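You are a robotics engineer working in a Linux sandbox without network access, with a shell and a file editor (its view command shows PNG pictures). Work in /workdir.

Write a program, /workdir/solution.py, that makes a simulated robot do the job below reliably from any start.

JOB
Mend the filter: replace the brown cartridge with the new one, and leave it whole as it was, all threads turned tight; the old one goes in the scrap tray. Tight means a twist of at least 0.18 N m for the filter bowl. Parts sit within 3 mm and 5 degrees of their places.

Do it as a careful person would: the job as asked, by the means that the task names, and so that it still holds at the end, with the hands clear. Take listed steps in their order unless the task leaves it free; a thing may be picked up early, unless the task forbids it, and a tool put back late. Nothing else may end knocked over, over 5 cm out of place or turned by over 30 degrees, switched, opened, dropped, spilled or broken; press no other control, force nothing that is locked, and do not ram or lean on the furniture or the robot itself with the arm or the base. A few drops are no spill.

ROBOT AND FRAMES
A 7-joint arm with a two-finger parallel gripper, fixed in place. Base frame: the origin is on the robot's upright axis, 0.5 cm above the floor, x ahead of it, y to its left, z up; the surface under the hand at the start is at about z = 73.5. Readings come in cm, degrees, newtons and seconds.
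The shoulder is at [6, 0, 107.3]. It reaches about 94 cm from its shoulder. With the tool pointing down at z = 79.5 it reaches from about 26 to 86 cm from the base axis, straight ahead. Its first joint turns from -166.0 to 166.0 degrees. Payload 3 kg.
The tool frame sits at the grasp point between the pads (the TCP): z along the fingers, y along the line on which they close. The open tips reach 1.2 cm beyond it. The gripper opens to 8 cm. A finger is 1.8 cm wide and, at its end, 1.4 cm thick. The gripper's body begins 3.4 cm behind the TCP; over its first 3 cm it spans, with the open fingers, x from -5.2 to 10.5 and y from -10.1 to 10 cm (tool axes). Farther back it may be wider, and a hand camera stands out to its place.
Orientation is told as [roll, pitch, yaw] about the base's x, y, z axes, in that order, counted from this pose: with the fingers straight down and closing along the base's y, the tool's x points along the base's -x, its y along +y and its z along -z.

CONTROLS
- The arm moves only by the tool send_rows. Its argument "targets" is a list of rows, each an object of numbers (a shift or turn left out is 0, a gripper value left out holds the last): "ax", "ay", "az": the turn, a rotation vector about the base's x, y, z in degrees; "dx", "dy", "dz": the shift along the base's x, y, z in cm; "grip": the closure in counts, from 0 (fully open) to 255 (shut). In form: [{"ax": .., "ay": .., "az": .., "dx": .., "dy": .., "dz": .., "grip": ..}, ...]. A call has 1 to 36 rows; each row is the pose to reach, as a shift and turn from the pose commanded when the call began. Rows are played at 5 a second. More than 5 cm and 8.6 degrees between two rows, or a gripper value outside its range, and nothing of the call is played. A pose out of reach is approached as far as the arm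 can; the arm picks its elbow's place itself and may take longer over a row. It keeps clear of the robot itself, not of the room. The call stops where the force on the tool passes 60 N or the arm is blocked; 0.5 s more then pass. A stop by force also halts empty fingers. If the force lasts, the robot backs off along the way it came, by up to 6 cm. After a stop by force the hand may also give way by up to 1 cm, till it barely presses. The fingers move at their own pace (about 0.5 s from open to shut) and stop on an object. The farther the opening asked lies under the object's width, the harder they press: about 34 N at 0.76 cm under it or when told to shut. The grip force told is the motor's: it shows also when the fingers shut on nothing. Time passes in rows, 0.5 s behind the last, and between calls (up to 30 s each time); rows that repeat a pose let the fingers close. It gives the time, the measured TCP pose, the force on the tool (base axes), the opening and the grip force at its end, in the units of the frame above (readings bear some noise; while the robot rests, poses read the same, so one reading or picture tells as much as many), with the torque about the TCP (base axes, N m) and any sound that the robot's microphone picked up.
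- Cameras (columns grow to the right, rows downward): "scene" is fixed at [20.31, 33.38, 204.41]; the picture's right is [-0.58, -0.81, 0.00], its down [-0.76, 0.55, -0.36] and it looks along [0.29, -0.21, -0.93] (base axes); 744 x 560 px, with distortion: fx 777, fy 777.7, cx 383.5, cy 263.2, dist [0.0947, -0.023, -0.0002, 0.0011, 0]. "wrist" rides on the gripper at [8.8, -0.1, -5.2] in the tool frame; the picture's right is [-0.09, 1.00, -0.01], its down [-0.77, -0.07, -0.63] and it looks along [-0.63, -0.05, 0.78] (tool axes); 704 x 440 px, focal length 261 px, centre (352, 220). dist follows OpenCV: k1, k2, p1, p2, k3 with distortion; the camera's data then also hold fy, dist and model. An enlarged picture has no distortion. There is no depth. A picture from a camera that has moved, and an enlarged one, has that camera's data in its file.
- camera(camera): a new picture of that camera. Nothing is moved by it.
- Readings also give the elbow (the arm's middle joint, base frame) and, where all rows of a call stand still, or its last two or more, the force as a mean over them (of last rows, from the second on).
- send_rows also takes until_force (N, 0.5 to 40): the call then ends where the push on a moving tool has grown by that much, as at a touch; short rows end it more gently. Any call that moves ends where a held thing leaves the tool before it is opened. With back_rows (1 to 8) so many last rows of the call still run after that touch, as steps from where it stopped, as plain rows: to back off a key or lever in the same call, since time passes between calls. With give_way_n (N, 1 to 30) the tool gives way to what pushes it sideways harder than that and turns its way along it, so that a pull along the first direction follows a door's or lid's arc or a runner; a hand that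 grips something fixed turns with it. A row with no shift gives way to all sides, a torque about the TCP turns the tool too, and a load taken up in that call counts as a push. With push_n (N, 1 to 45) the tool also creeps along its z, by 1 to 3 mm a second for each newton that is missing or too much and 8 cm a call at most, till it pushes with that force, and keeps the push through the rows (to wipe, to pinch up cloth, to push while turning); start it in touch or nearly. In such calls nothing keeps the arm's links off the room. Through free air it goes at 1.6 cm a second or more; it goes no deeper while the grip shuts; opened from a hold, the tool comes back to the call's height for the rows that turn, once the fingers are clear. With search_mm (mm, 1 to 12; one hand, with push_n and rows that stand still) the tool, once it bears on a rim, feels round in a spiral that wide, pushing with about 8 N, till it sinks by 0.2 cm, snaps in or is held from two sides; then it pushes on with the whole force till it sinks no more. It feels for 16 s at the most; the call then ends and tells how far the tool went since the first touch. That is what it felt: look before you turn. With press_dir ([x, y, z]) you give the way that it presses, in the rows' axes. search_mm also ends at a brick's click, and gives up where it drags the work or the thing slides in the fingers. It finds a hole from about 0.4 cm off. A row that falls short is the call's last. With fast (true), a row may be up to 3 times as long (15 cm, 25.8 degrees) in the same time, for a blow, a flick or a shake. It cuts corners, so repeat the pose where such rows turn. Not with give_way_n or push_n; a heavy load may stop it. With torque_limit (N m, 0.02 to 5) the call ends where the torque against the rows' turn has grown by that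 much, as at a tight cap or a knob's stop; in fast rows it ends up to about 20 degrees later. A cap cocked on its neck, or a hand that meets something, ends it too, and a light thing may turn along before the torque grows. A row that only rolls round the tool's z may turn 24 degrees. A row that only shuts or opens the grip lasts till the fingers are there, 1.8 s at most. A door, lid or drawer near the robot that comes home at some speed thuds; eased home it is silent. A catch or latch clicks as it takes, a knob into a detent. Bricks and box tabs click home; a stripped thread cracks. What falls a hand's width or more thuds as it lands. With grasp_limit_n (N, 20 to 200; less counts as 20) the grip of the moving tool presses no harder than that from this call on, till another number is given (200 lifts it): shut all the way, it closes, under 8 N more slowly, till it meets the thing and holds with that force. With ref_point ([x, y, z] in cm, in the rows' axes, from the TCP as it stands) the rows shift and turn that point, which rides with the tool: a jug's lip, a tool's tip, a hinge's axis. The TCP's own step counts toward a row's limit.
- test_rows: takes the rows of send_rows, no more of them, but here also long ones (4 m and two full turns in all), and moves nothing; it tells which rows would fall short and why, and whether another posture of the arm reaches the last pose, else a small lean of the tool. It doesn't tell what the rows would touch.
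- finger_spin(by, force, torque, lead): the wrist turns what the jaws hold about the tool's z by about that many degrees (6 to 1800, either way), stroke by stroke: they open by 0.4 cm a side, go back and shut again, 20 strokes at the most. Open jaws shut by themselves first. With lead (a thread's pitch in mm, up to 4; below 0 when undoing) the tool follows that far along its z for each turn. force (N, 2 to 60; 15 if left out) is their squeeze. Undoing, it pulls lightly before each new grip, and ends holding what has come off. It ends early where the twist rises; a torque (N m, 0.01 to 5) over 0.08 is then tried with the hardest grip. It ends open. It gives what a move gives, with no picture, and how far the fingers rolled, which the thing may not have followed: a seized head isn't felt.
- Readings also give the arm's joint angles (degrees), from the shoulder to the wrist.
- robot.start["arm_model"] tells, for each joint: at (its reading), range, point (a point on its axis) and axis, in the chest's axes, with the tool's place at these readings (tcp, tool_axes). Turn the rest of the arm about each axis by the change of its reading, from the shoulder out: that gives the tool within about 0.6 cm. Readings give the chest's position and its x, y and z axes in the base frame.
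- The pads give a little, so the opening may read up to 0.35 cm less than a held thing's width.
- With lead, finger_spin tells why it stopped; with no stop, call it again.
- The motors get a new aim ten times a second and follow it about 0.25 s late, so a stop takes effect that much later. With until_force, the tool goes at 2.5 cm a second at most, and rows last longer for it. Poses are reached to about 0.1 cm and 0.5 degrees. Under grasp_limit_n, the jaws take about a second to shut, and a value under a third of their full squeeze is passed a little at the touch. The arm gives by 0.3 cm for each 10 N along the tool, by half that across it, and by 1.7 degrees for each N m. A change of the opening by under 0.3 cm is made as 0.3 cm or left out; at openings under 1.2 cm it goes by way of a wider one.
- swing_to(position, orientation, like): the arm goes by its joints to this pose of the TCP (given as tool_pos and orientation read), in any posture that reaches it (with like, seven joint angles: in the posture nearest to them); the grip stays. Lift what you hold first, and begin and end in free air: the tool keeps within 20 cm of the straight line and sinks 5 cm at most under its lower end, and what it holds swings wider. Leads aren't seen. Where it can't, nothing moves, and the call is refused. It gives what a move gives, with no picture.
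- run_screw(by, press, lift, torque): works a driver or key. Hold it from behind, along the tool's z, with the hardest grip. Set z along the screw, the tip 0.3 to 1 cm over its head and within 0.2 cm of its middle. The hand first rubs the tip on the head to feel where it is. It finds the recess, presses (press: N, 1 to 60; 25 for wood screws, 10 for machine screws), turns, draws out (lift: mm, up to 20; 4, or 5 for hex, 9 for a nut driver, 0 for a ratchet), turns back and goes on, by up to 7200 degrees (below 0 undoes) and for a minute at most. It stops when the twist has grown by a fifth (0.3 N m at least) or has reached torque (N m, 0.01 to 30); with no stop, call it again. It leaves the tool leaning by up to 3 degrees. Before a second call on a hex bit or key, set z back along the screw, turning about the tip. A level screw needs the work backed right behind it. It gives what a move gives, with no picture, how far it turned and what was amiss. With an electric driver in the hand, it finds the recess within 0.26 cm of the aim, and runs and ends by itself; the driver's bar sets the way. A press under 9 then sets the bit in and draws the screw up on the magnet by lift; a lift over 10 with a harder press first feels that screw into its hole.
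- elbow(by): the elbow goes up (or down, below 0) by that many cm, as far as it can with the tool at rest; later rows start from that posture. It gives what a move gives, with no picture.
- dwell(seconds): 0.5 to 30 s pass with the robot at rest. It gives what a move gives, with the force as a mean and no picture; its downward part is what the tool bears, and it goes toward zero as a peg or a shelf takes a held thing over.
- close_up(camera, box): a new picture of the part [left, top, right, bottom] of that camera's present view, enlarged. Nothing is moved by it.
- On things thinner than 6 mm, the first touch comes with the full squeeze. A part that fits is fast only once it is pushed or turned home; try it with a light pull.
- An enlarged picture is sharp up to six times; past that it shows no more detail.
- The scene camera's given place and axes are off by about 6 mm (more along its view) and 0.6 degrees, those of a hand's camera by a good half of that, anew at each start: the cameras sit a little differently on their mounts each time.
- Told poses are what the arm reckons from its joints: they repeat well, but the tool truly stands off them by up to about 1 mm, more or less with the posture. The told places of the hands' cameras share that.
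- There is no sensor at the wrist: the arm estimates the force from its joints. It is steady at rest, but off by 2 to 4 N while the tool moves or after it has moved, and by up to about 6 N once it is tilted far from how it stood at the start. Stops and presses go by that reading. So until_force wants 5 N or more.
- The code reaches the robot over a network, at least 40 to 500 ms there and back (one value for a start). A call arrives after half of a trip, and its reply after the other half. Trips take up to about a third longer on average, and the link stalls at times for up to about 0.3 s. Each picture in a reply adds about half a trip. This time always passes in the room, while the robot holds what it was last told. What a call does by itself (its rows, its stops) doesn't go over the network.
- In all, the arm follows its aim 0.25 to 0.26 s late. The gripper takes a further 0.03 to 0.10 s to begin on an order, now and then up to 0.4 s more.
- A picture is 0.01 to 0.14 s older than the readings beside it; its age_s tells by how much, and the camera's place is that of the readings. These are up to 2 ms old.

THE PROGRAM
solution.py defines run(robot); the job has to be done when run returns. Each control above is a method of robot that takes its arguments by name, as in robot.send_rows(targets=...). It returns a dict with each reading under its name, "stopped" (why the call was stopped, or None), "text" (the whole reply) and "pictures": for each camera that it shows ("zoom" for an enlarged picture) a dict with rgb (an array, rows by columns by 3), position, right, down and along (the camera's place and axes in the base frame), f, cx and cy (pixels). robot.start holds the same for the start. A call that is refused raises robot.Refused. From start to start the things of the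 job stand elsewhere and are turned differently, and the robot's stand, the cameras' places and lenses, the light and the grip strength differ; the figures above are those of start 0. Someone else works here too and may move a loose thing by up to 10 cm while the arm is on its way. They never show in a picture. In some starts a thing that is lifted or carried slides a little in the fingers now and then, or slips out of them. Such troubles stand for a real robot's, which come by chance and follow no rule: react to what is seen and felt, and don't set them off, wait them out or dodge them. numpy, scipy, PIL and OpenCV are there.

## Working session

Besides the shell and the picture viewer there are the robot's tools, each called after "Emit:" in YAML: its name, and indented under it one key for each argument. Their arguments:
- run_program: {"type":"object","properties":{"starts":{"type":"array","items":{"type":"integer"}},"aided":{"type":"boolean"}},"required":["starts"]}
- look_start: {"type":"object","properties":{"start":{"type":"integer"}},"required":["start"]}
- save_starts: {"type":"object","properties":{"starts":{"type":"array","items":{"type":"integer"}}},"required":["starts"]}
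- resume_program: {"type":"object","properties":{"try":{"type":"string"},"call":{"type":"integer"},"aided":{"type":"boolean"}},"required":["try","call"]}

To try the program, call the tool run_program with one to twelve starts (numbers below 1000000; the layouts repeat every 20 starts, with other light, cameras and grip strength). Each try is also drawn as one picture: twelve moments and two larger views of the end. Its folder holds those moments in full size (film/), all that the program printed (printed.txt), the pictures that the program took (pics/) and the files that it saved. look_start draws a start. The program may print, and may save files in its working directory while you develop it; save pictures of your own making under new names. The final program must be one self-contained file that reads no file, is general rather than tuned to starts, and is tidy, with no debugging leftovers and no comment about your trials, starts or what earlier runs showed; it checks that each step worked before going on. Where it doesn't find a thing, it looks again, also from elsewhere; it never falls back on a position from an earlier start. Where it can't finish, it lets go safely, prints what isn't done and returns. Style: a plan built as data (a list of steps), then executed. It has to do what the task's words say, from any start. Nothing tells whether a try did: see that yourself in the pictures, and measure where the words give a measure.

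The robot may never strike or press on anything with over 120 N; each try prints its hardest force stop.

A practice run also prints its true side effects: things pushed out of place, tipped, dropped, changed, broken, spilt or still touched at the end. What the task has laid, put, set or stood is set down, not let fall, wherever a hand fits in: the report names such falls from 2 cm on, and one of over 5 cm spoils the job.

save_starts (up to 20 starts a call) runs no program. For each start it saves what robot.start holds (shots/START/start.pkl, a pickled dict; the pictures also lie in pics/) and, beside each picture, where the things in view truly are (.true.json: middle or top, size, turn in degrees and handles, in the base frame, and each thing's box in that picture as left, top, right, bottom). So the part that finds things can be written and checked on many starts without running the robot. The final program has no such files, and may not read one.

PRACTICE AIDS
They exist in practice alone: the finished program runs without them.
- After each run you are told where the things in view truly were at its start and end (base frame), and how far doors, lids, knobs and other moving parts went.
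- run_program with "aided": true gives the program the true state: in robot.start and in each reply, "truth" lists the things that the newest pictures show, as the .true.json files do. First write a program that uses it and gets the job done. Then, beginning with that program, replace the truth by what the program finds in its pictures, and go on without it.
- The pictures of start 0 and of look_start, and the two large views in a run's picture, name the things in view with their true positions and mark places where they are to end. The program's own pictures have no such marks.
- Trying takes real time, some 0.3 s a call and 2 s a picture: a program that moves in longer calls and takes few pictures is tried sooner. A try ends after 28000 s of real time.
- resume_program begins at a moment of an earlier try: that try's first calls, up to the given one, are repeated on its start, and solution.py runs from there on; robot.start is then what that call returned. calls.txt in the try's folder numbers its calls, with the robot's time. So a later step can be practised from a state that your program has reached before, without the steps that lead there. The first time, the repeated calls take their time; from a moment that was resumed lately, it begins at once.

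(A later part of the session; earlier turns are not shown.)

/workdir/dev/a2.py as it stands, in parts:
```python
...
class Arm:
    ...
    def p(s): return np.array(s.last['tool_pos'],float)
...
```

```bash
cd /workdir; cat > dev/data.py <<'EOF'
import pickle,glob,json,cv2,numpy as np
def load(f):
    S=pickle.load(open(f,'rb'))
    for s in S:
        if 'pic' in s: s['pic']['rgb']=cv2.imdecode(s['pic']['rgb'],1)
    return S
def start(j):
    d=pickle.load(open(f'/workdir/shots/{j}/start.pkl','rb')); T={}
    for c in ('scene','wrist'):
        for t in json.load(open(f'/workdir/shots/{j}/pics/000_{c}.true.json'))['things']:
            if 'centre' in t or t['name'] not in T: T[t['name']]=t
    return d,T
RUNS=sorted(glob.glob('/workdir/runs/01[25]*/shots.pkl'))
C,O,N,B='cartridge cover','brown cartridge','new cartridge','filter bowl'
def tile(ims,cols,out='/workdir/pics/t.png',w=None):
    if w: ims=[cv2.resize(i,(w,int(i.shape[0]*w/i.shape[1])),interpolation=cv2.INTER_AREA) for i in ims]
    h=max(i.shape[0] for i in ims); w=max(i.shape[1] for i in ims)
    W=np.zeros((h*((len(ims)+cols-1)//cols),w*cols,3),np.uint8)
    for k,i in enumerate(ims): W[k//cols*h:k//cols*h+i.shape[0],k%cols*w:k%cols*w+i.shape[1]]=i
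    cv2.imwrite(out,W[...,::-1])
EOF
cat > dev/col.py <<'EOF'
from data import *
from collections import defaultdict
def proj(p,P):
    v=np.array(P)-p['position']; z=v@p['along']; return p['cx']+p['f']*(v@p['right'])/z,p['cy']+p['f']*(v@p['down'])/z
R=defaultdict(list); ims=[]
for f in RUNS:
    S=[s for s in load(f) if 'pic' in s and s['cam']=='wrist']
    L=np.log(S[0]['pic']['rgb']+4.); wb=np.median((L-L.mean(2,keepdims=True)).reshape(-1,3),0); R['wb'].append([wb[0]-wb[1],wb[2]-wb[1],np.median(L)])
    ims.append(S[0]['pic']['rgb'])
    def add(k,s,P):
        u,v=map(int,proj(s['pic'],P)); c=np.log(s['pic']['rgb'][v-2:v+3,u-2:u+3].mean((0,1))+4)-wb; R[k].append([c[0]-c[1],c[2]-c[1],c.mean()])
    for s in S:
        T=s['T']; t=s['tag']
        def at(k,dz,r,side=0):
            c=np.array([*T[k]['centre'][:2],T[k]['foot_top_z'][1]+dz]); u=s['pic']['position']-c; u[2]=0; u/=np.linalg.norm(u); return c+r*u+side*np.cross([0,0,1],u)
        if t=='cal': add('knob top',s,at(B,0,0)); add('knob side',s,at(B,-.7,1.6))
        if t=='near '+C: add('cover top',s,at(C,-1.4,0,1.4)); add('cover side',s,at(C,-1.8,2.2))
        if t=='near '+O: add('old top',s,at(O,0,0,1.3)); add('old side',s,at(O,-3,1.9)); add('head',s,at(O,-8.5,3.4))
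        if t=='near '+N and T[N]['centre'][0]<80: add('new top',s,at(N,0,0,1.3)); add('new side',s,at(N,-3,1.9)); add('table',s,at(N,-7,0,5))
        if t=='survey0': c=T['scrap tray']; add('tray',s,c.get('centre') or c['top'])
        if t=='held_cover': add('held cover',s,at(C,-1.8,2.2))
for k,v in R.items(): print('%-11s'%k,*[n+str(np.nanpercentile(np.array(v)[:,i],[0,10,50,90,100]).round(2)) for i,n in enumerate(['r-g','b-g','lum'])])
tile(ims[:12],3,w=560)
EOF
cd dev; python3 col.py 2>/dev/null
```

```text
wb          r-g[-0.01  0.    0.07  0.11  0.14] b-g[-0.19 -0.18 -0.12 -0.07 -0.01] lum[4.17 4.37 4.5  4.63 4.73]
tray        r-g[0.74 0.77 0.88 1.02 1.05] b-g[-0.23 -0.16 -0.04  0.15  0.21] lum[3.5  4.05 4.24 4.4  4.4 ]
knob top    r-g[-0.64 -0.56 -0.37 -0.12  0.02] b-g[0.09 0.29 0.49 0.62 0.76] lum[3.29 3.63 3.99 4.34 4.71]
knob side   r-g[-0.75 -0.5  -0.36 -0.19 -0.11] b-g[-0.07  0.31  0.49  0.61  0.74] lum[2.91 3.41 3.82 4.22 4.54]
cover top   r-g[-0.77 -0.68 -0.56 -0.42 -0.39] b-g[-0.66 -0.53 -0.42 -0.31 -0.29] lum[2.94 3.27 3.44 3.63 3.76]
cover side  r-g[-1.04 -0.82 -0.68 -0.49  0.42] b-g[-0.63 -0.52 -0.42 -0.29 -0.15] lum[3.14 3.21 3.66 3.83 3.98]
held cover  r-g[-1.04 -0.94 -0.7  -0.55 -0.4 ] b-g[-0.6  -0.53 -0.46 -0.3  -0.25] lum[3.2  3.41 3.52 3.8  3.96]
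old top     r-g[0.16 0.31 0.38 0.47 0.51] b-g[-0.89 -0.76 -0.52 -0.4  -0.15] lum[3.09 3.27 3.39 3.67 3.87]
old side    r-g[0.16 0.31 0.4  0.51 0.54] b-g[-0.98 -0.83 -0.57 -0.4  -0.23] lum[2.96 3.12 3.31 3.69 3.88]
head        r-g[-0.46 -0.19 -0.01  0.12  0.13] b-g[-1.27 -0.14  0.02  0.26  0.54] lum[3.72 3.95 4.87 5.08 5.1 ]
new top     r-g[-0.15 -0.05  0.01  0.12  0.13] b-g[-0.17 -0.14 -0.06  0.04  0.08] lum[4.24 4.33 4.45 4.6  4.91]
new side    r-g[-0.17 -0.06  0.01  0.13  0.13] b-g[-0.14 -0.13 -0.03  0.05  0.09] lum[4.06 4.18 4.37 4.57 4.84]
table       r-g[-0.17 -0.06  0.04  0.09  0.14] b-g[-0.16 -0.15 -0.04  0.02  0.05] lum[4.01 4.15 4.32 4.47 4.67]
```

View /workdir/pics/t.png

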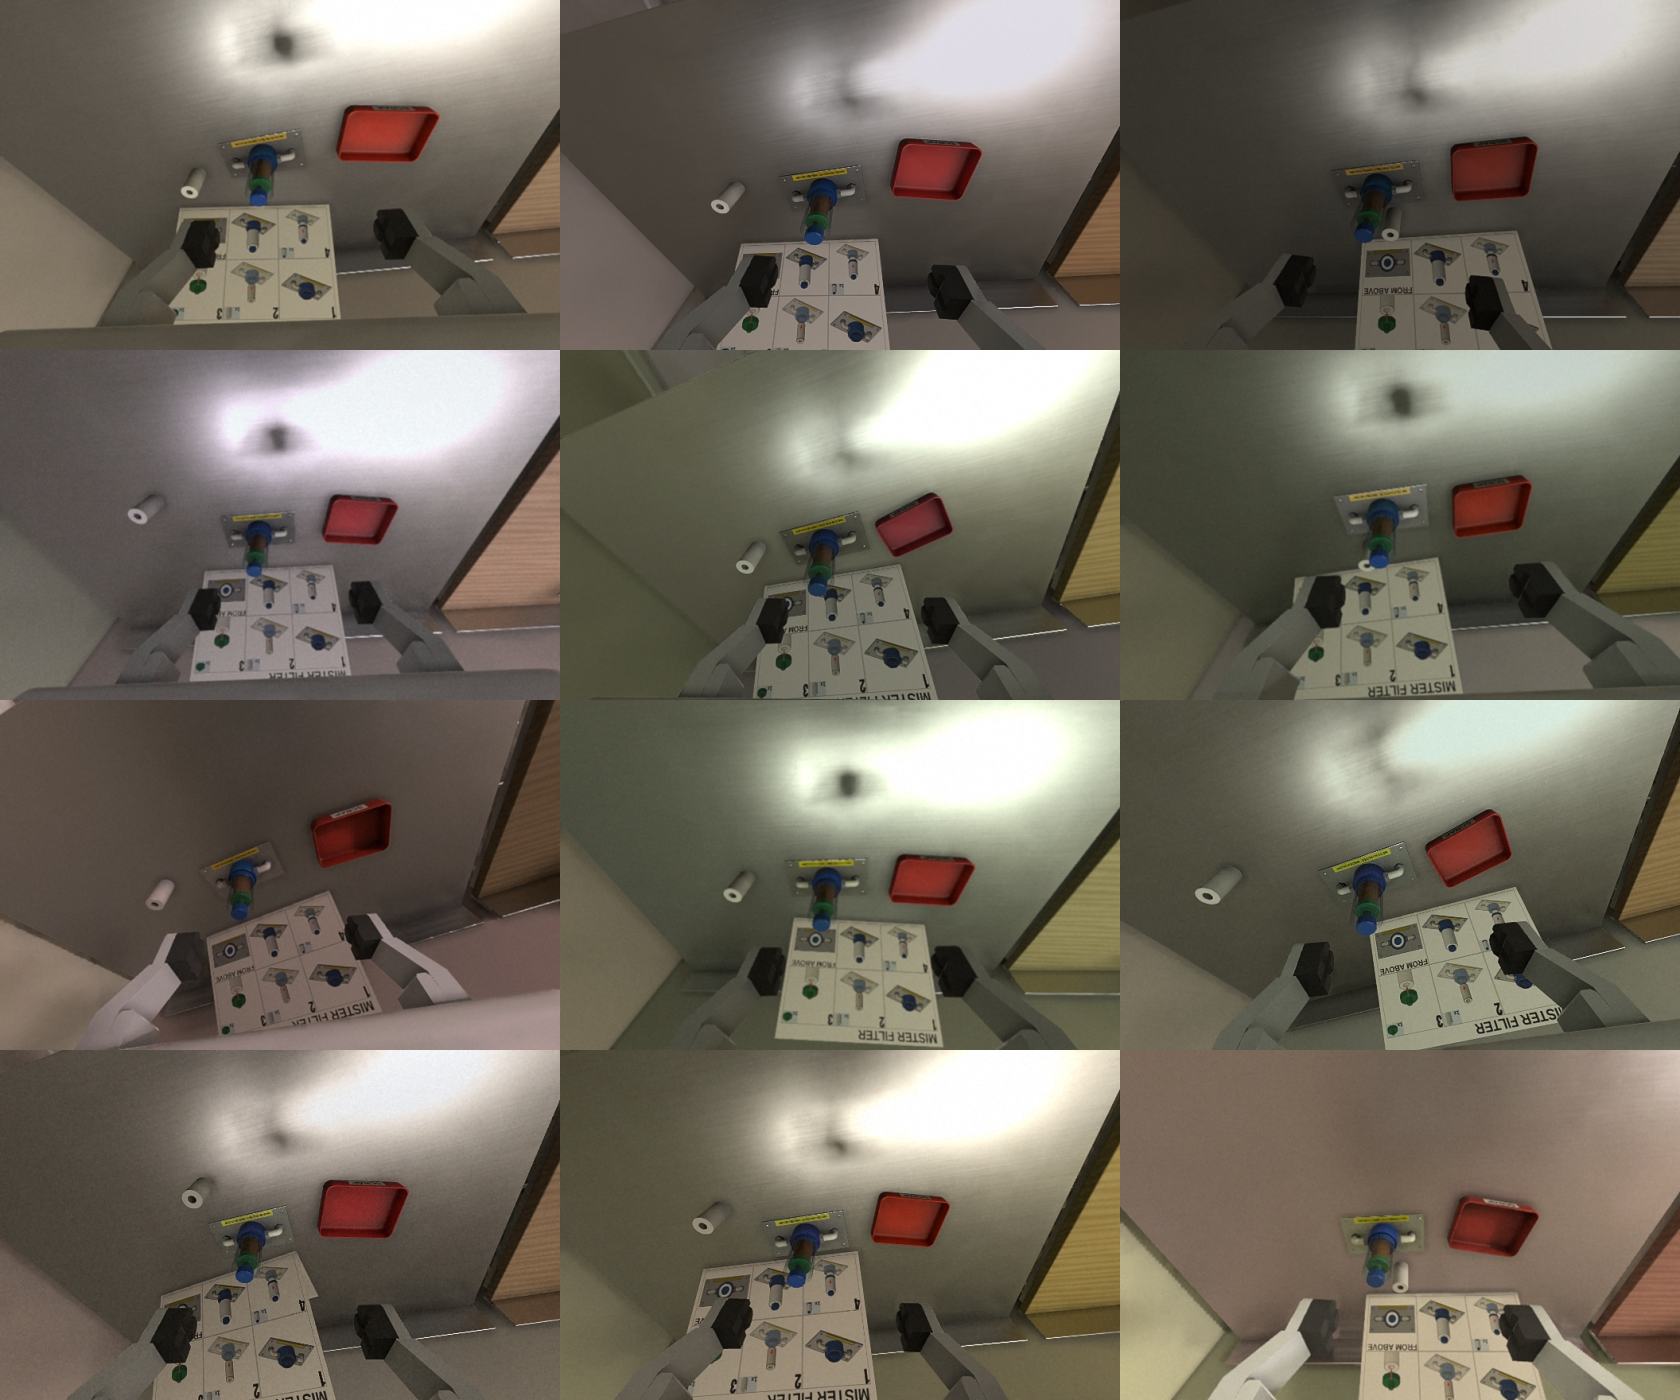

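```bash
cd /workdir && ls -la . dev runs | head -120 && cat dev/lib0.py && cat dev/data.py && cat dev/proxy.py
```

```text
.:
total 48
drwxr-xr-x  8 agent agent  4096 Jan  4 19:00 .
drwxr-xr-x 22 root  root   4096 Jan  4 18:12 ..
drwxr-xr-x  2 agent agent  4096 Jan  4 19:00 __pycache__
drwxr-xr-x  2 agent agent  4096 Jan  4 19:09 dev
drwxr-xr-x  2 agent agent  4096 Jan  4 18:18 pics
drwxr-xr-x 31 agent agent  4096 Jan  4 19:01 runs
drwxr-xr-x 42 agent agent  4096 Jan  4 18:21 shots
-rw-r--r--  1 agent agent 13304 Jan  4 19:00 solution.py
drwxr-xr-x  3 agent agent  4096 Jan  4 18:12 start0

dev:
total 76
drwxr-xr-x 2 agent agent  4096 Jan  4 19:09 .
drwxr-xr-x 8 agent agent  4096 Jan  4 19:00 ..
-rw-r--r-- 1 agent agent  7925 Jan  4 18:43 a1.py
-rw-r--r-- 1 agent agent 10470 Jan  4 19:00 a2.py
-rw-r--r-- 1 agent agent  1651 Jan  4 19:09 col.py
-rw-r--r-- 1 agent agent  1021 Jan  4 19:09 data.py
-rw-r--r-- 1 agent agent   776 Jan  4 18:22 e1.py
-rw-r--r-- 1 agent agent   560 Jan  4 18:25 e2.py
-rw-r--r-- 1 agent agent  3594 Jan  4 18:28 e3.py
-rw-r--r-- 1 agent agent   962 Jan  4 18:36 e4.py
-rw-r--r-- 1 agent agent  2638 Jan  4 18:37 e5.py
-rw-r--r-- 1 agent agent   883 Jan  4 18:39 e6.py
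-rw-r--r-- 1 agent agent   822 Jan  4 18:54 e7.py
-rw-r--r-- 1 agent agent  2325 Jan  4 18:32 lib0.py
-rw-r--r-- 1 agent agent  2834 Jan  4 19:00 proxy.py
-rw-r--r-- 1 agent agent   579 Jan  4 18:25 sheet.py

runs:
total 124
drwxr-xr-x 31 agent agent 4096 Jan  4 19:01 .
drwxr-xr-x  8 agent agent 4096 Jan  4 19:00 ..
drwxr-xr-x  4 agent agent 4096 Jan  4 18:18 002_start11
drwxr-xr-x  4 agent agent 4096 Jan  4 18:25 004_start11
drwxr-xr-x  4 agent agent 4096 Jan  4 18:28 005_start11
drwxr-xr-x  4 agent agent 4096 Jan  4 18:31 006_start11
drwxr-xr-x  4 agent agent 4096 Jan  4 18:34 007_start11
drwxr-xr-x  4 agent agent 4096 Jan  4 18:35 008_start11
drwxr-xr-x  4 agent agent 4096 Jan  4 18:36 009_start11
drwxr-xr-x  4 agent agent 4096 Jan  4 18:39 010_start11
drwxr-xr-x  4 agent agent 4096 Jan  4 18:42 011_start11
drwxr-xr-x  4 agent agent 4096 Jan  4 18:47 012_start0
drwxr-xr-x  4 agent agent 4096 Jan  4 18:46 012_start1
drwxr-xr-x  4 agent agent 4096 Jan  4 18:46 012_start15
drwxr-xr-x  4 agent agent 4096 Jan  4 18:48 012_start2
drwxr-xr-x  4 agent agent 4096 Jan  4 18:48 012_start3
drwxr-xr-x  4 agent agent 4096 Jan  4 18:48 012_start4
drwxr-xr-x  3 agent agent 4096 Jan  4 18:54 013_start4
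drwxr-xr-x  3 agent agent 4096 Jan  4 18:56 014_start2
drwxr-xr-x  4 agent agent 4096 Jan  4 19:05 015_start10
drwxr-xr-x  4 agent agent 4096 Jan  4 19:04 015_start12
drwxr-xr-x  4 agent agent 4096 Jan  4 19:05 015_start13
drwxr-xr-x  4 agent agent 4096 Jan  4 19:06 015_start14
drwxr-xr-x  4 agent agent 4096 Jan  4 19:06 015_start16
drwxr-xr-x  4 agent agent 4096 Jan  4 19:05 015_start18
drwxr-xr-x  4 agent agent 4096 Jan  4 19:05 015_start19
drwxr-xr-x  4 agent agent 4096 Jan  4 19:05 015_start5
drwxr-xr-x  4 agent agent 4096 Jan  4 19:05 015_start6
drwxr-xr-x  4 agent agent 4096 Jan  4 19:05 015_start7
drwxr-xr-x  4 agent agent 4096 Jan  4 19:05 015_start8
drwxr-xr-x  4 agent agent 4096 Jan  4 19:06 015_start9
import numpy as np, pickle, cv2
from scipy.spatial.transform import Rotation as Rot
DOWN=np.diag([-1.,1.,-1.])
def rot_of(o): return Rot.from_euler('xyz',o,degrees=True)
class Arm:
    def __init__(s,robot):
        s.r=robot; s.last=robot.start; s.log=[]
    def take(s,r):
        if 'tool_pos' in r: s.last=r
        return r
    @property
    def p(s): return np.array(s.last['tool_pos'],float)
    @property
    def R(s): return rot_of(s.last['orientation'])
    @property
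    def yaw(s): return s.last['orientation'][2]
    def brief(s,tag=''):
        r=s.last
        extra=[l for l in r['text'].split('\n') if not l.startswith(('time_s','tool_pos','orient','ft_force','torque:','gripper_w','grip_force','joint angles','elbow','chest','joints allow','stops so far','mean force','stopped'))]
        print(tag,r['time_s'],r['tool_pos'],r['orientation'],'F',r['ft_force'],'T',r['torque'],'w',r['gripper_width'],r['grip_force'],(r['stopped'] or '')[:70],extra or '')
    def go(s,p=None,yaw=None,R=None,step=4.,hold=0,grip=None,**kw):
        p=s.p if p is None else np.array(p,float)
        if R is None: R=rot_of([0,0,s.yaw if yaw is None else yaw])
        d=p-s.p; a=(R*s.R.inv()).as_rotvec(degrees=True)
        n=int(max(1,np.ceil(np.linalg.norm(d)/step),np.ceil(np.linalg.norm(a)/8.)))
        n=min(n,36-hold)
        rows=[dict(zip(('dx','dy','dz','ax','ay','az'),map(float,np.r_[d,a]*min(k,n)/n))) for k in range(1,n+1+hold)]
        if grip is not None: rows[0]['grip']=grip
        return s.take(s.r.send_rows(targets=rows,**kw))
    def grip(s,w,**kw):
        return s.take(s.r.send_rows(targets=[{'grip':int(round(255*(1-w/8)))}],**kw))
    def rel(s,d,n=1,**kw):
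        return s.take(s.r.send_rows(targets=[dict(zip(('dx','dy','dz'),map(float,np.array(d)*k/n))) for k in range(1,n+1)],**kw))
    def zoom(s,cam,P,half):
        c=s.r.camera(camera=cam)['pictures'][cam]
        v=np.array(P)-c['position']; z=v@c['along']
        u=c['cx']+c['f']*(v@c['right'])/z; w=c['cy']+c['f']*(v@c['down'])/z; h=half*c['f']/z
        H,W=c['rgb'].shape[:2]
        return s.r.close_up(camera=cam,box=[int(max(0,u-h)),int(max(0,w-h)),int(min(W,u+h)),int(min(H,w+h))])
def things(r):
    return {t['name']:t for t in r['truth'] if 'centre' in t or t['name'] not in [u['name'] for u in r['truth'] if 'centre' in u]}
import pickle,glob,json,cv2,numpy as np
def load(f):
    S=pickle.load(open(f,'rb'))
    for s in S:
        if 'pic' in s: s['pic']['rgb']=cv2.imdecode(s['pic']['rgb'],1)
    return S
def start(j):
    d=pickle.load(open(f'/workdir/shots/{j}/start.pkl','rb')); T={}
    for c in ('scene','wrist'):
        for t in json.load(open(f'/workdir/shots/{j}/pics/000_{c}.true.json'))['things']:
            if 'centre' in t or t['name'] not in T: T[t['name']]=t
    return d,T
RUNS=sorted(glob.glob('/workdir/runs/01[25]*/shots.pkl'))
C,O,N,B='cartridge cover','brown cartridge','new cartridge','filter bowl'
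def tile(ims,cols,out='/workdir/pics/t.png',w=None):
    if w: ims=[cv2.resize(i,(w,int(i.shape[0]*w/i.shape[1])),interpolation=cv2.INTER_AREA) for i in ims]
    h=max(i.shape[0] for i in ims); w=max(i.shape[1] for i in ims)
    W=np.zeros((h*((len(ims)+cols-1)//cols),w*cols,3),np.uint8)
    for k,i in enumerate(ims): W[k//cols*h:k//cols*h+i.shape[0],k%cols*w:k%cols*w+i.shape[1]]=i
    cv2.imwrite(out,W[...,::-1])

# ---- development wrapper: logs every call and picture ----
_plain_run = run
def run(robot):
    import pickle, traceback, builtins
    log=open('log.txt','w'); shots=[]; T={}; state={'last':robot.start,'n':0}
    short={'new cartridge':'N','brown cartridge':'O','cartridge cover':'C','filter bowl':'B','scrap tray':'T','leaflet':'L'}
    def truth(r):
        out=[]
        for t in r.get('truth') or []:
            if 'centre' not in t or t['name'] not in short: continue
            o=T.get(t['name'])
            if o is None or np.abs(np.subtract(o['centre'],t['centre'])).max()>0.05 or o['tilt']!=t['tilt'] or abs(o['yaw']-t['yaw'])>0.5:
                out.append('%s%s t%s y%d'%(short[t['name']],t['centre'],t['tilt'],t['yaw']))
            T[t['name']]=t
        return ' '.join(out).replace(', ',',')
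    def keep(r):
        for c,p in (r.get('pictures') or {}).items():
            p=dict(p); p['rgb']=cv2.imencode('.png',p['rgb'],[cv2.IMWRITE_PNG_COMPRESSION,1])[1]; l=state['last']
            shots.append(dict(n=state['n'],cam=c,pic=p,p=np.array(l['tool_pos']),o=l['orientation'],w=l['gripper_width'],T=dict(T),tag=state.get('tag')))
    class Proxy:
        start={k:v for k,v in robot.start.items() if k!='truth' or KEEP_TRUTH}; Refused=robot.Refused
        def __getattr__(s,name):
            def call(**kw):
                r=getattr(robot,name)(**kw); state['n']+=1
                st=[f.name for f in traceback.extract_stack()[:-1]]; state['tag']='/'.join(st[-4:])
                a={k:(np.round(v,1).tolist() if k=='ref_point' else v) for k,v in kw.items() if k not in('targets','box')}
                if 'targets' in kw: a['n']=len(kw['targets'])
                line='%d %s %s %s'%(state['n'],'/'.join(st[-4:-1]),name if name!='send_rows' else '',' '.join('%s=%s'%(k[:5],v) for k,v in a.items()))
                if 'tool_pos' in r:
                    state['last']=r
                    ex=[l[:80] for l in r['text'].split('\n') if not l.startswith(('time_s','tool_pos','orient','ft_force','torque:','gripper_w','grip_force','joint angles','elbow','chest','joints allow','mean force','stops so far'))]
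                    line+=(' t%s %s %s F%s Tz%s w%s g%s j7:%s'%(r['time_s'],r['tool_pos'],r['orientation'],r['ft_force'],r['torque'][2],r['gripper_width'],r['grip_force'],r['joint angles'][6])).replace(', ',',')+(' '+str(ex) if ex else '')
                print(line,'|',truth(r),file=log,flush=True); keep(r)
                return r if KEEP_TRUTH else {k:v for k,v in r.items() if k!='truth'}
            return call
    globals()['note']=lambda *a: print('#',*a,file=log,flush=True)
    globals()['TRUTH']=T
    print(truth(robot.start),file=log); keep(robot.start)
    if 'instrument' in globals(): instrument()
    try: _plain_run(Proxy())
    finally: pickle.dump(shots,open('all.pkl','wb'))
```

```bash
cd /workdir && cat dev/a2.py; cat dev/sheet.py; cat dev/col.py
```

```text
import numpy as np, pickle, cv2
from scipy.spatial.transform import Rotation as Rot
DOWN=np.diag([-1.,1.,-1.])
def rot_of(o): return Rot.from_euler('xyz',o,degrees=True)
class Arm:
    def __init__(s,robot):
        s.r=robot; s.last=robot.start; s.log=[]
    def take(s,r):
        if 'tool_pos' in r: s.last=r
        return r
    @property
    def p(s): return np.array(s.last['tool_pos'],float)
    @property
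    def R(s): return rot_of(s.last['orientation'])
    @property
    def yaw(s): return s.last['orientation'][2]
    def brief(s,tag=''):
        r=s.last
        extra=[l for l in r['text'].split('\n') if not l.startswith(('time_s','tool_pos','orient','ft_force','torque:','gripper_w','grip_force','joint angles','elbow','chest','joints allow','stops so far','mean force','stopped'))]
        note(tag,r['time_s'],r['tool_pos'],r['orientation'],'F',r['ft_force'],'T',r['torque'],'w',r['gripper_width'],r['grip_force'],(r['stopped'] or '')[:70],extra or '')
    def go(s,p=None,yaw=None,R=None,step=4.,hold=0,grip=None,**kw):
        p=s.p if p is None else np.array(p,float)
        if R is None: R=rot_of([0,0,s.yaw if yaw is None else yaw])
        d=p-s.p; a=(R*s.R.inv()).as_rotvec(degrees=True)
        n=int(max(1,np.ceil(np.linalg.norm(d)/step),np.ceil(np.linalg.norm(a)/8.)))
        n=min(n,36-hold)
        rows=[dict(zip(('dx','dy','dz','ax','ay','az'),map(float,np.r_[d,a]*min(k,n)/n))) for k in range(1,n+1+hold)]
        if grip is not None: rows[0]['grip']=grip
        return s.take(s.r.send_rows(targets=rows,**kw))
    def grip(s,w,**kw):
        return s.take(s.r.send_rows(targets=[{'grip':int(round(255*(1-w/8)))}],**kw))
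    def rel(s,d,n=1,**kw):
        return s.take(s.r.send_rows(targets=[dict(zip(('dx','dy','dz'),map(float,np.array(d)*k/n))) for k in range(1,n+1)],**kw))
    def zoom(s,cam,P,half):
        c=s.r.camera(camera=cam)['pictures'][cam]
        v=np.array(P)-c['position']; z=v@c['along']
        u=c['cx']+c['f']*(v@c['right'])/z; w=c['cy']+c['f']*(v@c['down'])/z; h=half*c['f']/z
        H,W=c['rgb'].shape[:2]
        return s.r.close_up(camera=cam,box=[int(max(0,u-h)),int(max(0,w-h)),int(min(W,u+h)),int(min(H,w+h))])
def things(r):
    return {t['name']:t for t in r['truth'] if 'centre' in t or t['name'] not in [u['name'] for u in r['truth'] if 'centre' in u]}
C,O,N,B='cartridge cover','brown cartridge','new cartridge','filter bowl'
class Stop(Exception): pass
def run(robot):
    shots=[]
    try: job(robot,shots)
    except Stop as e: print('STOP',e)
    finally: pickle.dump(shots,open('shots.pkl','wb'))
def job(robot,shots):
    A=Arm(robot); T={}
    w=robot.start['pictures']['wrist']; R0=A.R.as_matrix()
    mp=R0.T@(w['position']-A.p); mR=R0.T@np.array([w['right'],w['down'],w['along']]).T
    def upd(r=None):
        new=things(r or A.last)
        for k,t in new.items():
            if k in T and k not in held and 'centre' in t and 'centre' in T[k] and np.linalg.norm(np.subtract(t['centre'],T[k]['centre']))>1.2: note('!!MOVED',A.last['time_s'],k,T[k]['centre'],t['centre'],t['tilt'])
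            if 'centre' in t or k not in T or 'centre' not in T[k]: T[k]=t
        for k in held:
            if k in new:
                rel=A.R.inv().apply(np.array(T[k]['centre'])-A.p)
                if held[k] is None: held[k]=rel
                elif np.linalg.norm(rel-held[k])>0.22: note('!!SLID',A.last['time_s'],k,(rel-held[k]).round(2),T[k]['tilt'],A.last['gripper_width']); held[k]=rel
    held={}
    take=A.take
    def take2(r):
        take(r); upd(r)
        ex=[l for l in r['text'].split('\n') if 'sound' in l or 'left the' in l or 'heard' in l]
        if ex: note('!!',r['time_s'],ex)
        return r
    A.take=take2
    upd()
    def snap(tag,cam='wrist',P=None,half=None):
        if P is None: r=robot.camera(camera=cam); pic=r['pictures'][cam]
        else:
            R=A.R.as_matrix(); v=(R@mR).T@(np.array(P)-A.p-R@mp); u=w['cx']+w['f']*v[0]/v[2]; q=w['cy']+w['f']*v[1]/v[2]; h=min(220,max(37,half*w['f']/v[2])); 
            u=np.clip(u,1.6*h,704-1.6*h); q=np.clip(q,h,440-h)
            r=robot.close_up(camera='wrist',box=[int(u-1.6*h),int(q-h),int(u+1.6*h),int(q+h)]); pic=r['pictures']['zoom']
        upd(r); pic=dict(pic); pic['rgb']=cv2.imencode('.png',pic['rgb'])[1]
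        shots.append(dict(tag=tag,cam=cam,pic=pic,p=A.p,o=A.last['orientation'],w=A.last['gripper_width'],T=dict(T)))
    def check(k):
        if A.last['gripper_width']<0.8 or A.last['grip_force']<5 or 'left' in (A.last['stopped'] or ''):
            A.take(robot.dwell(seconds=3)); note('!!LOST',T[k]); snap('lost','scene'); snap('lost'); raise Stop('lost '+k)
    b=T[B]; x,y,_=b['centre']; top=b['foot_top_z'][1]; s=b['size'][2]/10.8; tz=top-14.55*s
    F=np.array([x,y]); yaw=np.degrees(np.arctan2(y,x-6)); fw=np.array([np.cos(np.radians(yaw)),np.sin(np.radians(yaw))]); lf=np.array([-fw[1],fw[0]])
    A.go([*(F-18*fw+6*lf),108],yaw); snap('survey0'); snap('survey0','scene')
    A.go([*(F-18*fw-6*lf),108],yaw); snap('survey1')
    for h,ys in ((11,(-70,10,90)),(3,(90,10,-70))):
        for d in ys:
            A.go([x,y,top+h],yaw+d); snap('cal',P=[x,y,top-1],half=4.5)
    A.grip(0,grasp_limit_n=32)
    A.rel([0,0,-2.6],n=13,until_force=6); A.brief('touch'); note('top',top)
    shots.append(dict(tag='touch',p=A.p))
    A.go([x,y,top+2.5]); A.grip(6.5)
    z=top-0.1
    for k in range(10):
        if k:
            A.grip(5.5); a=yaw-75-A.yaw; a=-((-a)%360); m=int(np.ceil(abs(a)/23))
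            A.take(robot.send_rows(targets=[{'az':a*(i+1)/m} for i in range(m)]))
        A.go([x,y,z],yaw-75,step=1)
        A.grip(0)
        A.take(robot.send_rows(targets=[{'az':8.18*(i+1),'dz':0.3*8.18*(i+1)/360} for i in range(22)]))
        if k in(0,5): A.brief('turn'); note('   ',T[B]['foot_top_z'],T[B]['yaw'])
        z+=0.15
        if k>=5:
            z0=A.p[2]
            A.rel([0,0,0.6],n=3,until_force=8); A.brief('pull%d'%k)
            if A.p[2]-z0>0.4: break
    yaw=b['yaw']+90; fw=np.array([np.cos(np.radians(yaw)),np.sin(np.radians(yaw))]); lf=np.array([-fw[1],fw[0]])
    def spot(others):
        c=[F+u*fw+v*lf for u in range(-20,-7,2) for v in range(-24,18,2)]
        tray=np.array((T['scrap tray'].get('centre') or T['scrap tray']['top'])[:2])
        return max(c,key=lambda p:min([np.linalg.norm(p-o) for o in others+[F,tray,np.array(T[N]['centre'][:2])]]+[19])-0.02*np.linalg.norm(p-F))
    def setdown(k,P,floor):
        A.go([*P,A.p[2]],yaw); check(k)
        A.go([*P,A.p[2]-T[k]['foot_top_z'][0]+floor+1.5],yaw,step=2); check(k)
        A.rel([0,0,-2.5],n=10,until_force=6); A.brief('set'); check(k); held.clear()
        A.grip(A.last['gripper_width']+2.5)
        A.go([*P,tz+20],yaw); snap('after '+k); note('   ',T[k])
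    def pick(k,depth,**kw):
        for i in range(3):
            c=T[k]['centre']; t=T[k]['foot_top_z'][1]
            A.go([*c[:2],max(A.p[2],tz+20)],yaw,grip=0); snap('far '+k)
            if np.linalg.norm(np.subtract(c,T[k]['centre']))>0.3: continue
            A.go([*c[:2],t+3],yaw); snap('near '+k,P=[*c[:2],t-1.5],half=5)
            if np.linalg.norm(np.subtract(c,T[k]['centre']))<0.3: break
            A.go([*c[:2],tz+20],yaw)
        A.go([*c[:2],t-depth],yaw,step=1,until_force=8)
        A.grip(0,**kw); A.brief('grip '+k); held[k]=None; upd()
    ot=tz+10.7*s; ct=tz+12.3*s; P=spot([])
    def fit(k,tag,foot,half):
        A.go([x,y,A.p[2]],yaw); check(k)
        A.go(A.p+[*(F-T[k]['centre'][:2]),foot-T[k]['foot_top_z'][0]],yaw,step=2); check(k); snap(tag,P=A.p-[0,0,half/2],half=half)
    def s1(first):
        if first: held[B]=None; upd()
        else: pick(B,0.1)
        A.go([*A.p[:2],top+10.5*s],step=2); check(B)
        A.go(None,yaw); check(B); snap('held_bowl',P=A.p-[0,0,5],half=8); setdown(B,P,tz)
    def s2(first):
        pick(C,0.0)
        if abs(A.p[2]-ct)<1:
            piv=np.array([*(F+1.85*s*lf),ot-0.4]); a=-3*fw
            A.take(robot.send_rows(targets=[{'ax':a[0]*i,'ay':a[1]*i} for i in range(1,5)],ref_point=list(piv-A.p))); check(C)
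        A.rel([0,0,1.5],n=2); check(C); A.go([*A.p[:2],ct+3],yaw); check(C); snap('held_cover',P=A.p-[0,0,2.5],half=5.5)
        if T[O]['foot_top_z'][1]>ot+1: raise Stop('came along')
        A.go([*A.p[:2],tz+20],yaw); check(C)
        setdown(C,spot([P]),tz)
    def s3(first):
        pick(O,1.4)
        A.go([*A.p[:2],tz+21],yaw,step=1.5); check(O); snap('held_old',P=A.p-[0,0,3],half=7); snap('held_old_wide')
        tr=T['scrap tray']; setdown(O,np.array((tr.get('centre') or tr['top'])[:2]),tz+0.4)
    def s4(first):
        pick(N,1.4); A.go([*A.p[:2],tz+21],yaw,step=2); check(N)
        fit(N,'held_new',tz+3.7*s+3,7); A.rel([0,0,-4],n=12,until_force=7); check(N); held.clear(); A.grip(7); A.go([x,y,tz+20],yaw); snap('seated_new',P=[x,y,ot-2],half=5)
    def s5(first):
        pick(C,0.0); A.go([*A.p[:2],tz+20],yaw,step=2); check(C)
        fit(C,'held_cover2',ot+1.5,5.5); A.rel([0,0,-3.2],n=10,until_force=8); check(C); held.clear(); A.grip(5); A.go([x,y,tz+20],yaw); snap('seated_cover',P=[x,y,ot],half=5)
    def s6(first):
        pick(B,0.1); A.go([*A.p[:2],top+11*s],yaw,step=2); check(B)
        fit(B,'held_bowl2',ct+1,8); A.rel([0,0,-11],n=25,until_force=7); check(B); held.clear()
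    for st in (s1,s2,s3,s4,s5,s6):
        for i in range(4):
            try: st(i==0); break
            except Stop as e:
                print(st.__name__,e,A.last['time_s']); held.clear()
                if i==3 or any(t.get('tilt',0)>20 for k,t in T.items() if k in(B,C,O,N)) or 'along' in str(e): raise
                A.go([*A.p[:2],max(A.p[2],tz+20)])
    yaw=np.degrees(np.arctan2(y,x-6))
    A.take(robot.send_rows(targets=[{'az':-7.5*(i+1),'dz':-0.1} for i in range(8)],torque_limit=0.4))
    for k in range(10):
        z=T[B]['foot_top_z'][1]-0.1
        A.grip(5.5)
        a=(yaw+105-A.yaw)%360; m=int(np.ceil(abs(a)/23))
        A.take(robot.send_rows(targets=[{'az':a*(i+1)/m} for i in range(m)]))
        A.go([x,y,z],yaw+105)
        A.grip(0)
        A.take(robot.send_rows(targets=[{'az':-8.18*(i+1),'dz':-0.3*8.18*(i+1)/360} for i in range(22)],torque_limit=0.45))
        if A.last['stopped']: break
    A.brief('turn%d'%k)
    for i in range(12):
        A.take(robot.send_rows(targets=[{'az':-1.5}])); pass
        if A.last['torque'][2]>0.65: break
    A.grip(6.5); A.go([x,y,top+3]); snap('end',P=[x,y,top-1],half=4.5); A.go([x,y,top+15],yaw); print('end',T[B]['foot_top_z'],b['foot_top_z'])

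KEEP_TRUTH=True
import sys,glob
from PIL import Image, ImageDraw
def sheet(fs,out='pics/t.png',cols=3,w=600):
    ims=[Image.open(f).convert('RGB') for f in fs]
    h=max(int(im.size[1]*w/im.size[0]) for im in ims)
    W=Image.new('RGB',(cols*w,h*((len(fs)+cols-1)//cols)))
    for i,(f,im) in enumerate(zip(fs,ims)):
        im=im.resize((w,int(im.size[1]*w/im.size[0])),Image.LANCZOS); ImageDraw.Draw(im).text((4,4),f[-40:],fill=(255,255,0))
        W.paste(im,((i%cols)*w,(i//cols)*h))
    W.save(out)
if __name__=='__main__':
    sheet(sys.argv[3:],cols=int(sys.argv[1]),w=int(sys.argv[2]))
from data import *
from collections import defaultdict
def proj(p,P):
    v=np.array(P)-p['position']; z=v@p['along']; return p['cx']+p['f']*(v@p['right'])/z,p['cy']+p['f']*(v@p['down'])/z
R=defaultdict(list); ims=[]
for f in RUNS:
    S=[s for s in load(f) if 'pic' in s and s['cam']=='wrist']
    L=np.log(S[0]['pic']['rgb']+4.); wb=np.median((L-L.mean(2,keepdims=True)).reshape(-1,3),0); R['wb'].append([wb[0]-wb[1],wb[2]-wb[1],np.median(L)])
    ims.append(S[0]['pic']['rgb'])
    def add(k,s,P):
        u,v=map(int,proj(s['pic'],P)); c=np.log(s['pic']['rgb'][v-2:v+3,u-2:u+3].mean((0,1))+4)-wb; R[k].append([c[0]-c[1],c[2]-c[1],c.mean()])
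    for s in S:
        T=s['T']; t=s['tag']
        def at(k,dz,r,side=0):
            c=np.array([*T[k]['centre'][:2],T[k]['foot_top_z'][1]+dz]); u=s['pic']['position']-c; u[2]=0; u/=np.linalg.norm(u); return c+r*u+side*np.cross([0,0,1],u)
        if t=='cal': add('knob top',s,at(B,0,0)); add('knob side',s,at(B,-.7,1.6))
        if t=='near '+C: add('cover top',s,at(C,-1.4,0,1.4)); add('cover side',s,at(C,-1.8,2.2))
        if t=='near '+O: add('old top',s,at(O,0,0,1.3)); add('old side',s,at(O,-3,1.9)); add('head',s,at(O,-8.5,3.4))
        if t=='near '+N and T[N]['centre'][0]<80: add('new top',s,at(N,0,0,1.3)); add('new side',s,at(N,-3,1.9)); add('table',s,at(N,-7,0,5))
        if t=='survey0': c=T['scrap tray']; add('tray',s,c.get('centre') or c['top'])
        if t=='held_cover': add('held cover',s,at(C,-1.8,2.2))
for k,v in R.items(): print('%-11s'%k,*[n+str(np.nanpercentile(np.array(v)[:,i],[0,10,50,90,100]).round(2)) for i,n in enumerate(['r-g','b-g','lum'])])
tile(ims[:12],3,w=560)
```

```bash
cd /workdir/dev && python3 -c "
from data import *
S=[s for s in load(RUNS[0]) if 'pic' in s]
print([s['tag'] for s in S])
ims=[]
for s in S:
    if s['cam']!='wrist': continue
    im=s['pic']['rgb'].copy(); cv2.putText(im,s['tag'],(5,25),0,0.8,(255,255,0),2); ims.append(im)
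tile(ims,5,w=400)
"
```

```text
['survey0', 'survey0', 'survey1', 'cal', 'cal', 'cal', 'cal', 'cal', 'cal', 'held_bowl', 'after filter bowl', 'far cartridge cover', 'near cartridge cover', 'held_cover', 'after cartridge cover', 'far brown cartridge', 'near brown cartridge', 'held_old', 'held_old_wide', 'after brown cartridge', 'mid', 'head', 'far new cartridge', 'near new cartridge', 'held_new', 'seated_new', 'far cartridge cover', 'near cartridge cover', 'held_cover2', 'seated_cover', 'far filter bowl', 'near filter bowl', 'lost', 'lost']
```

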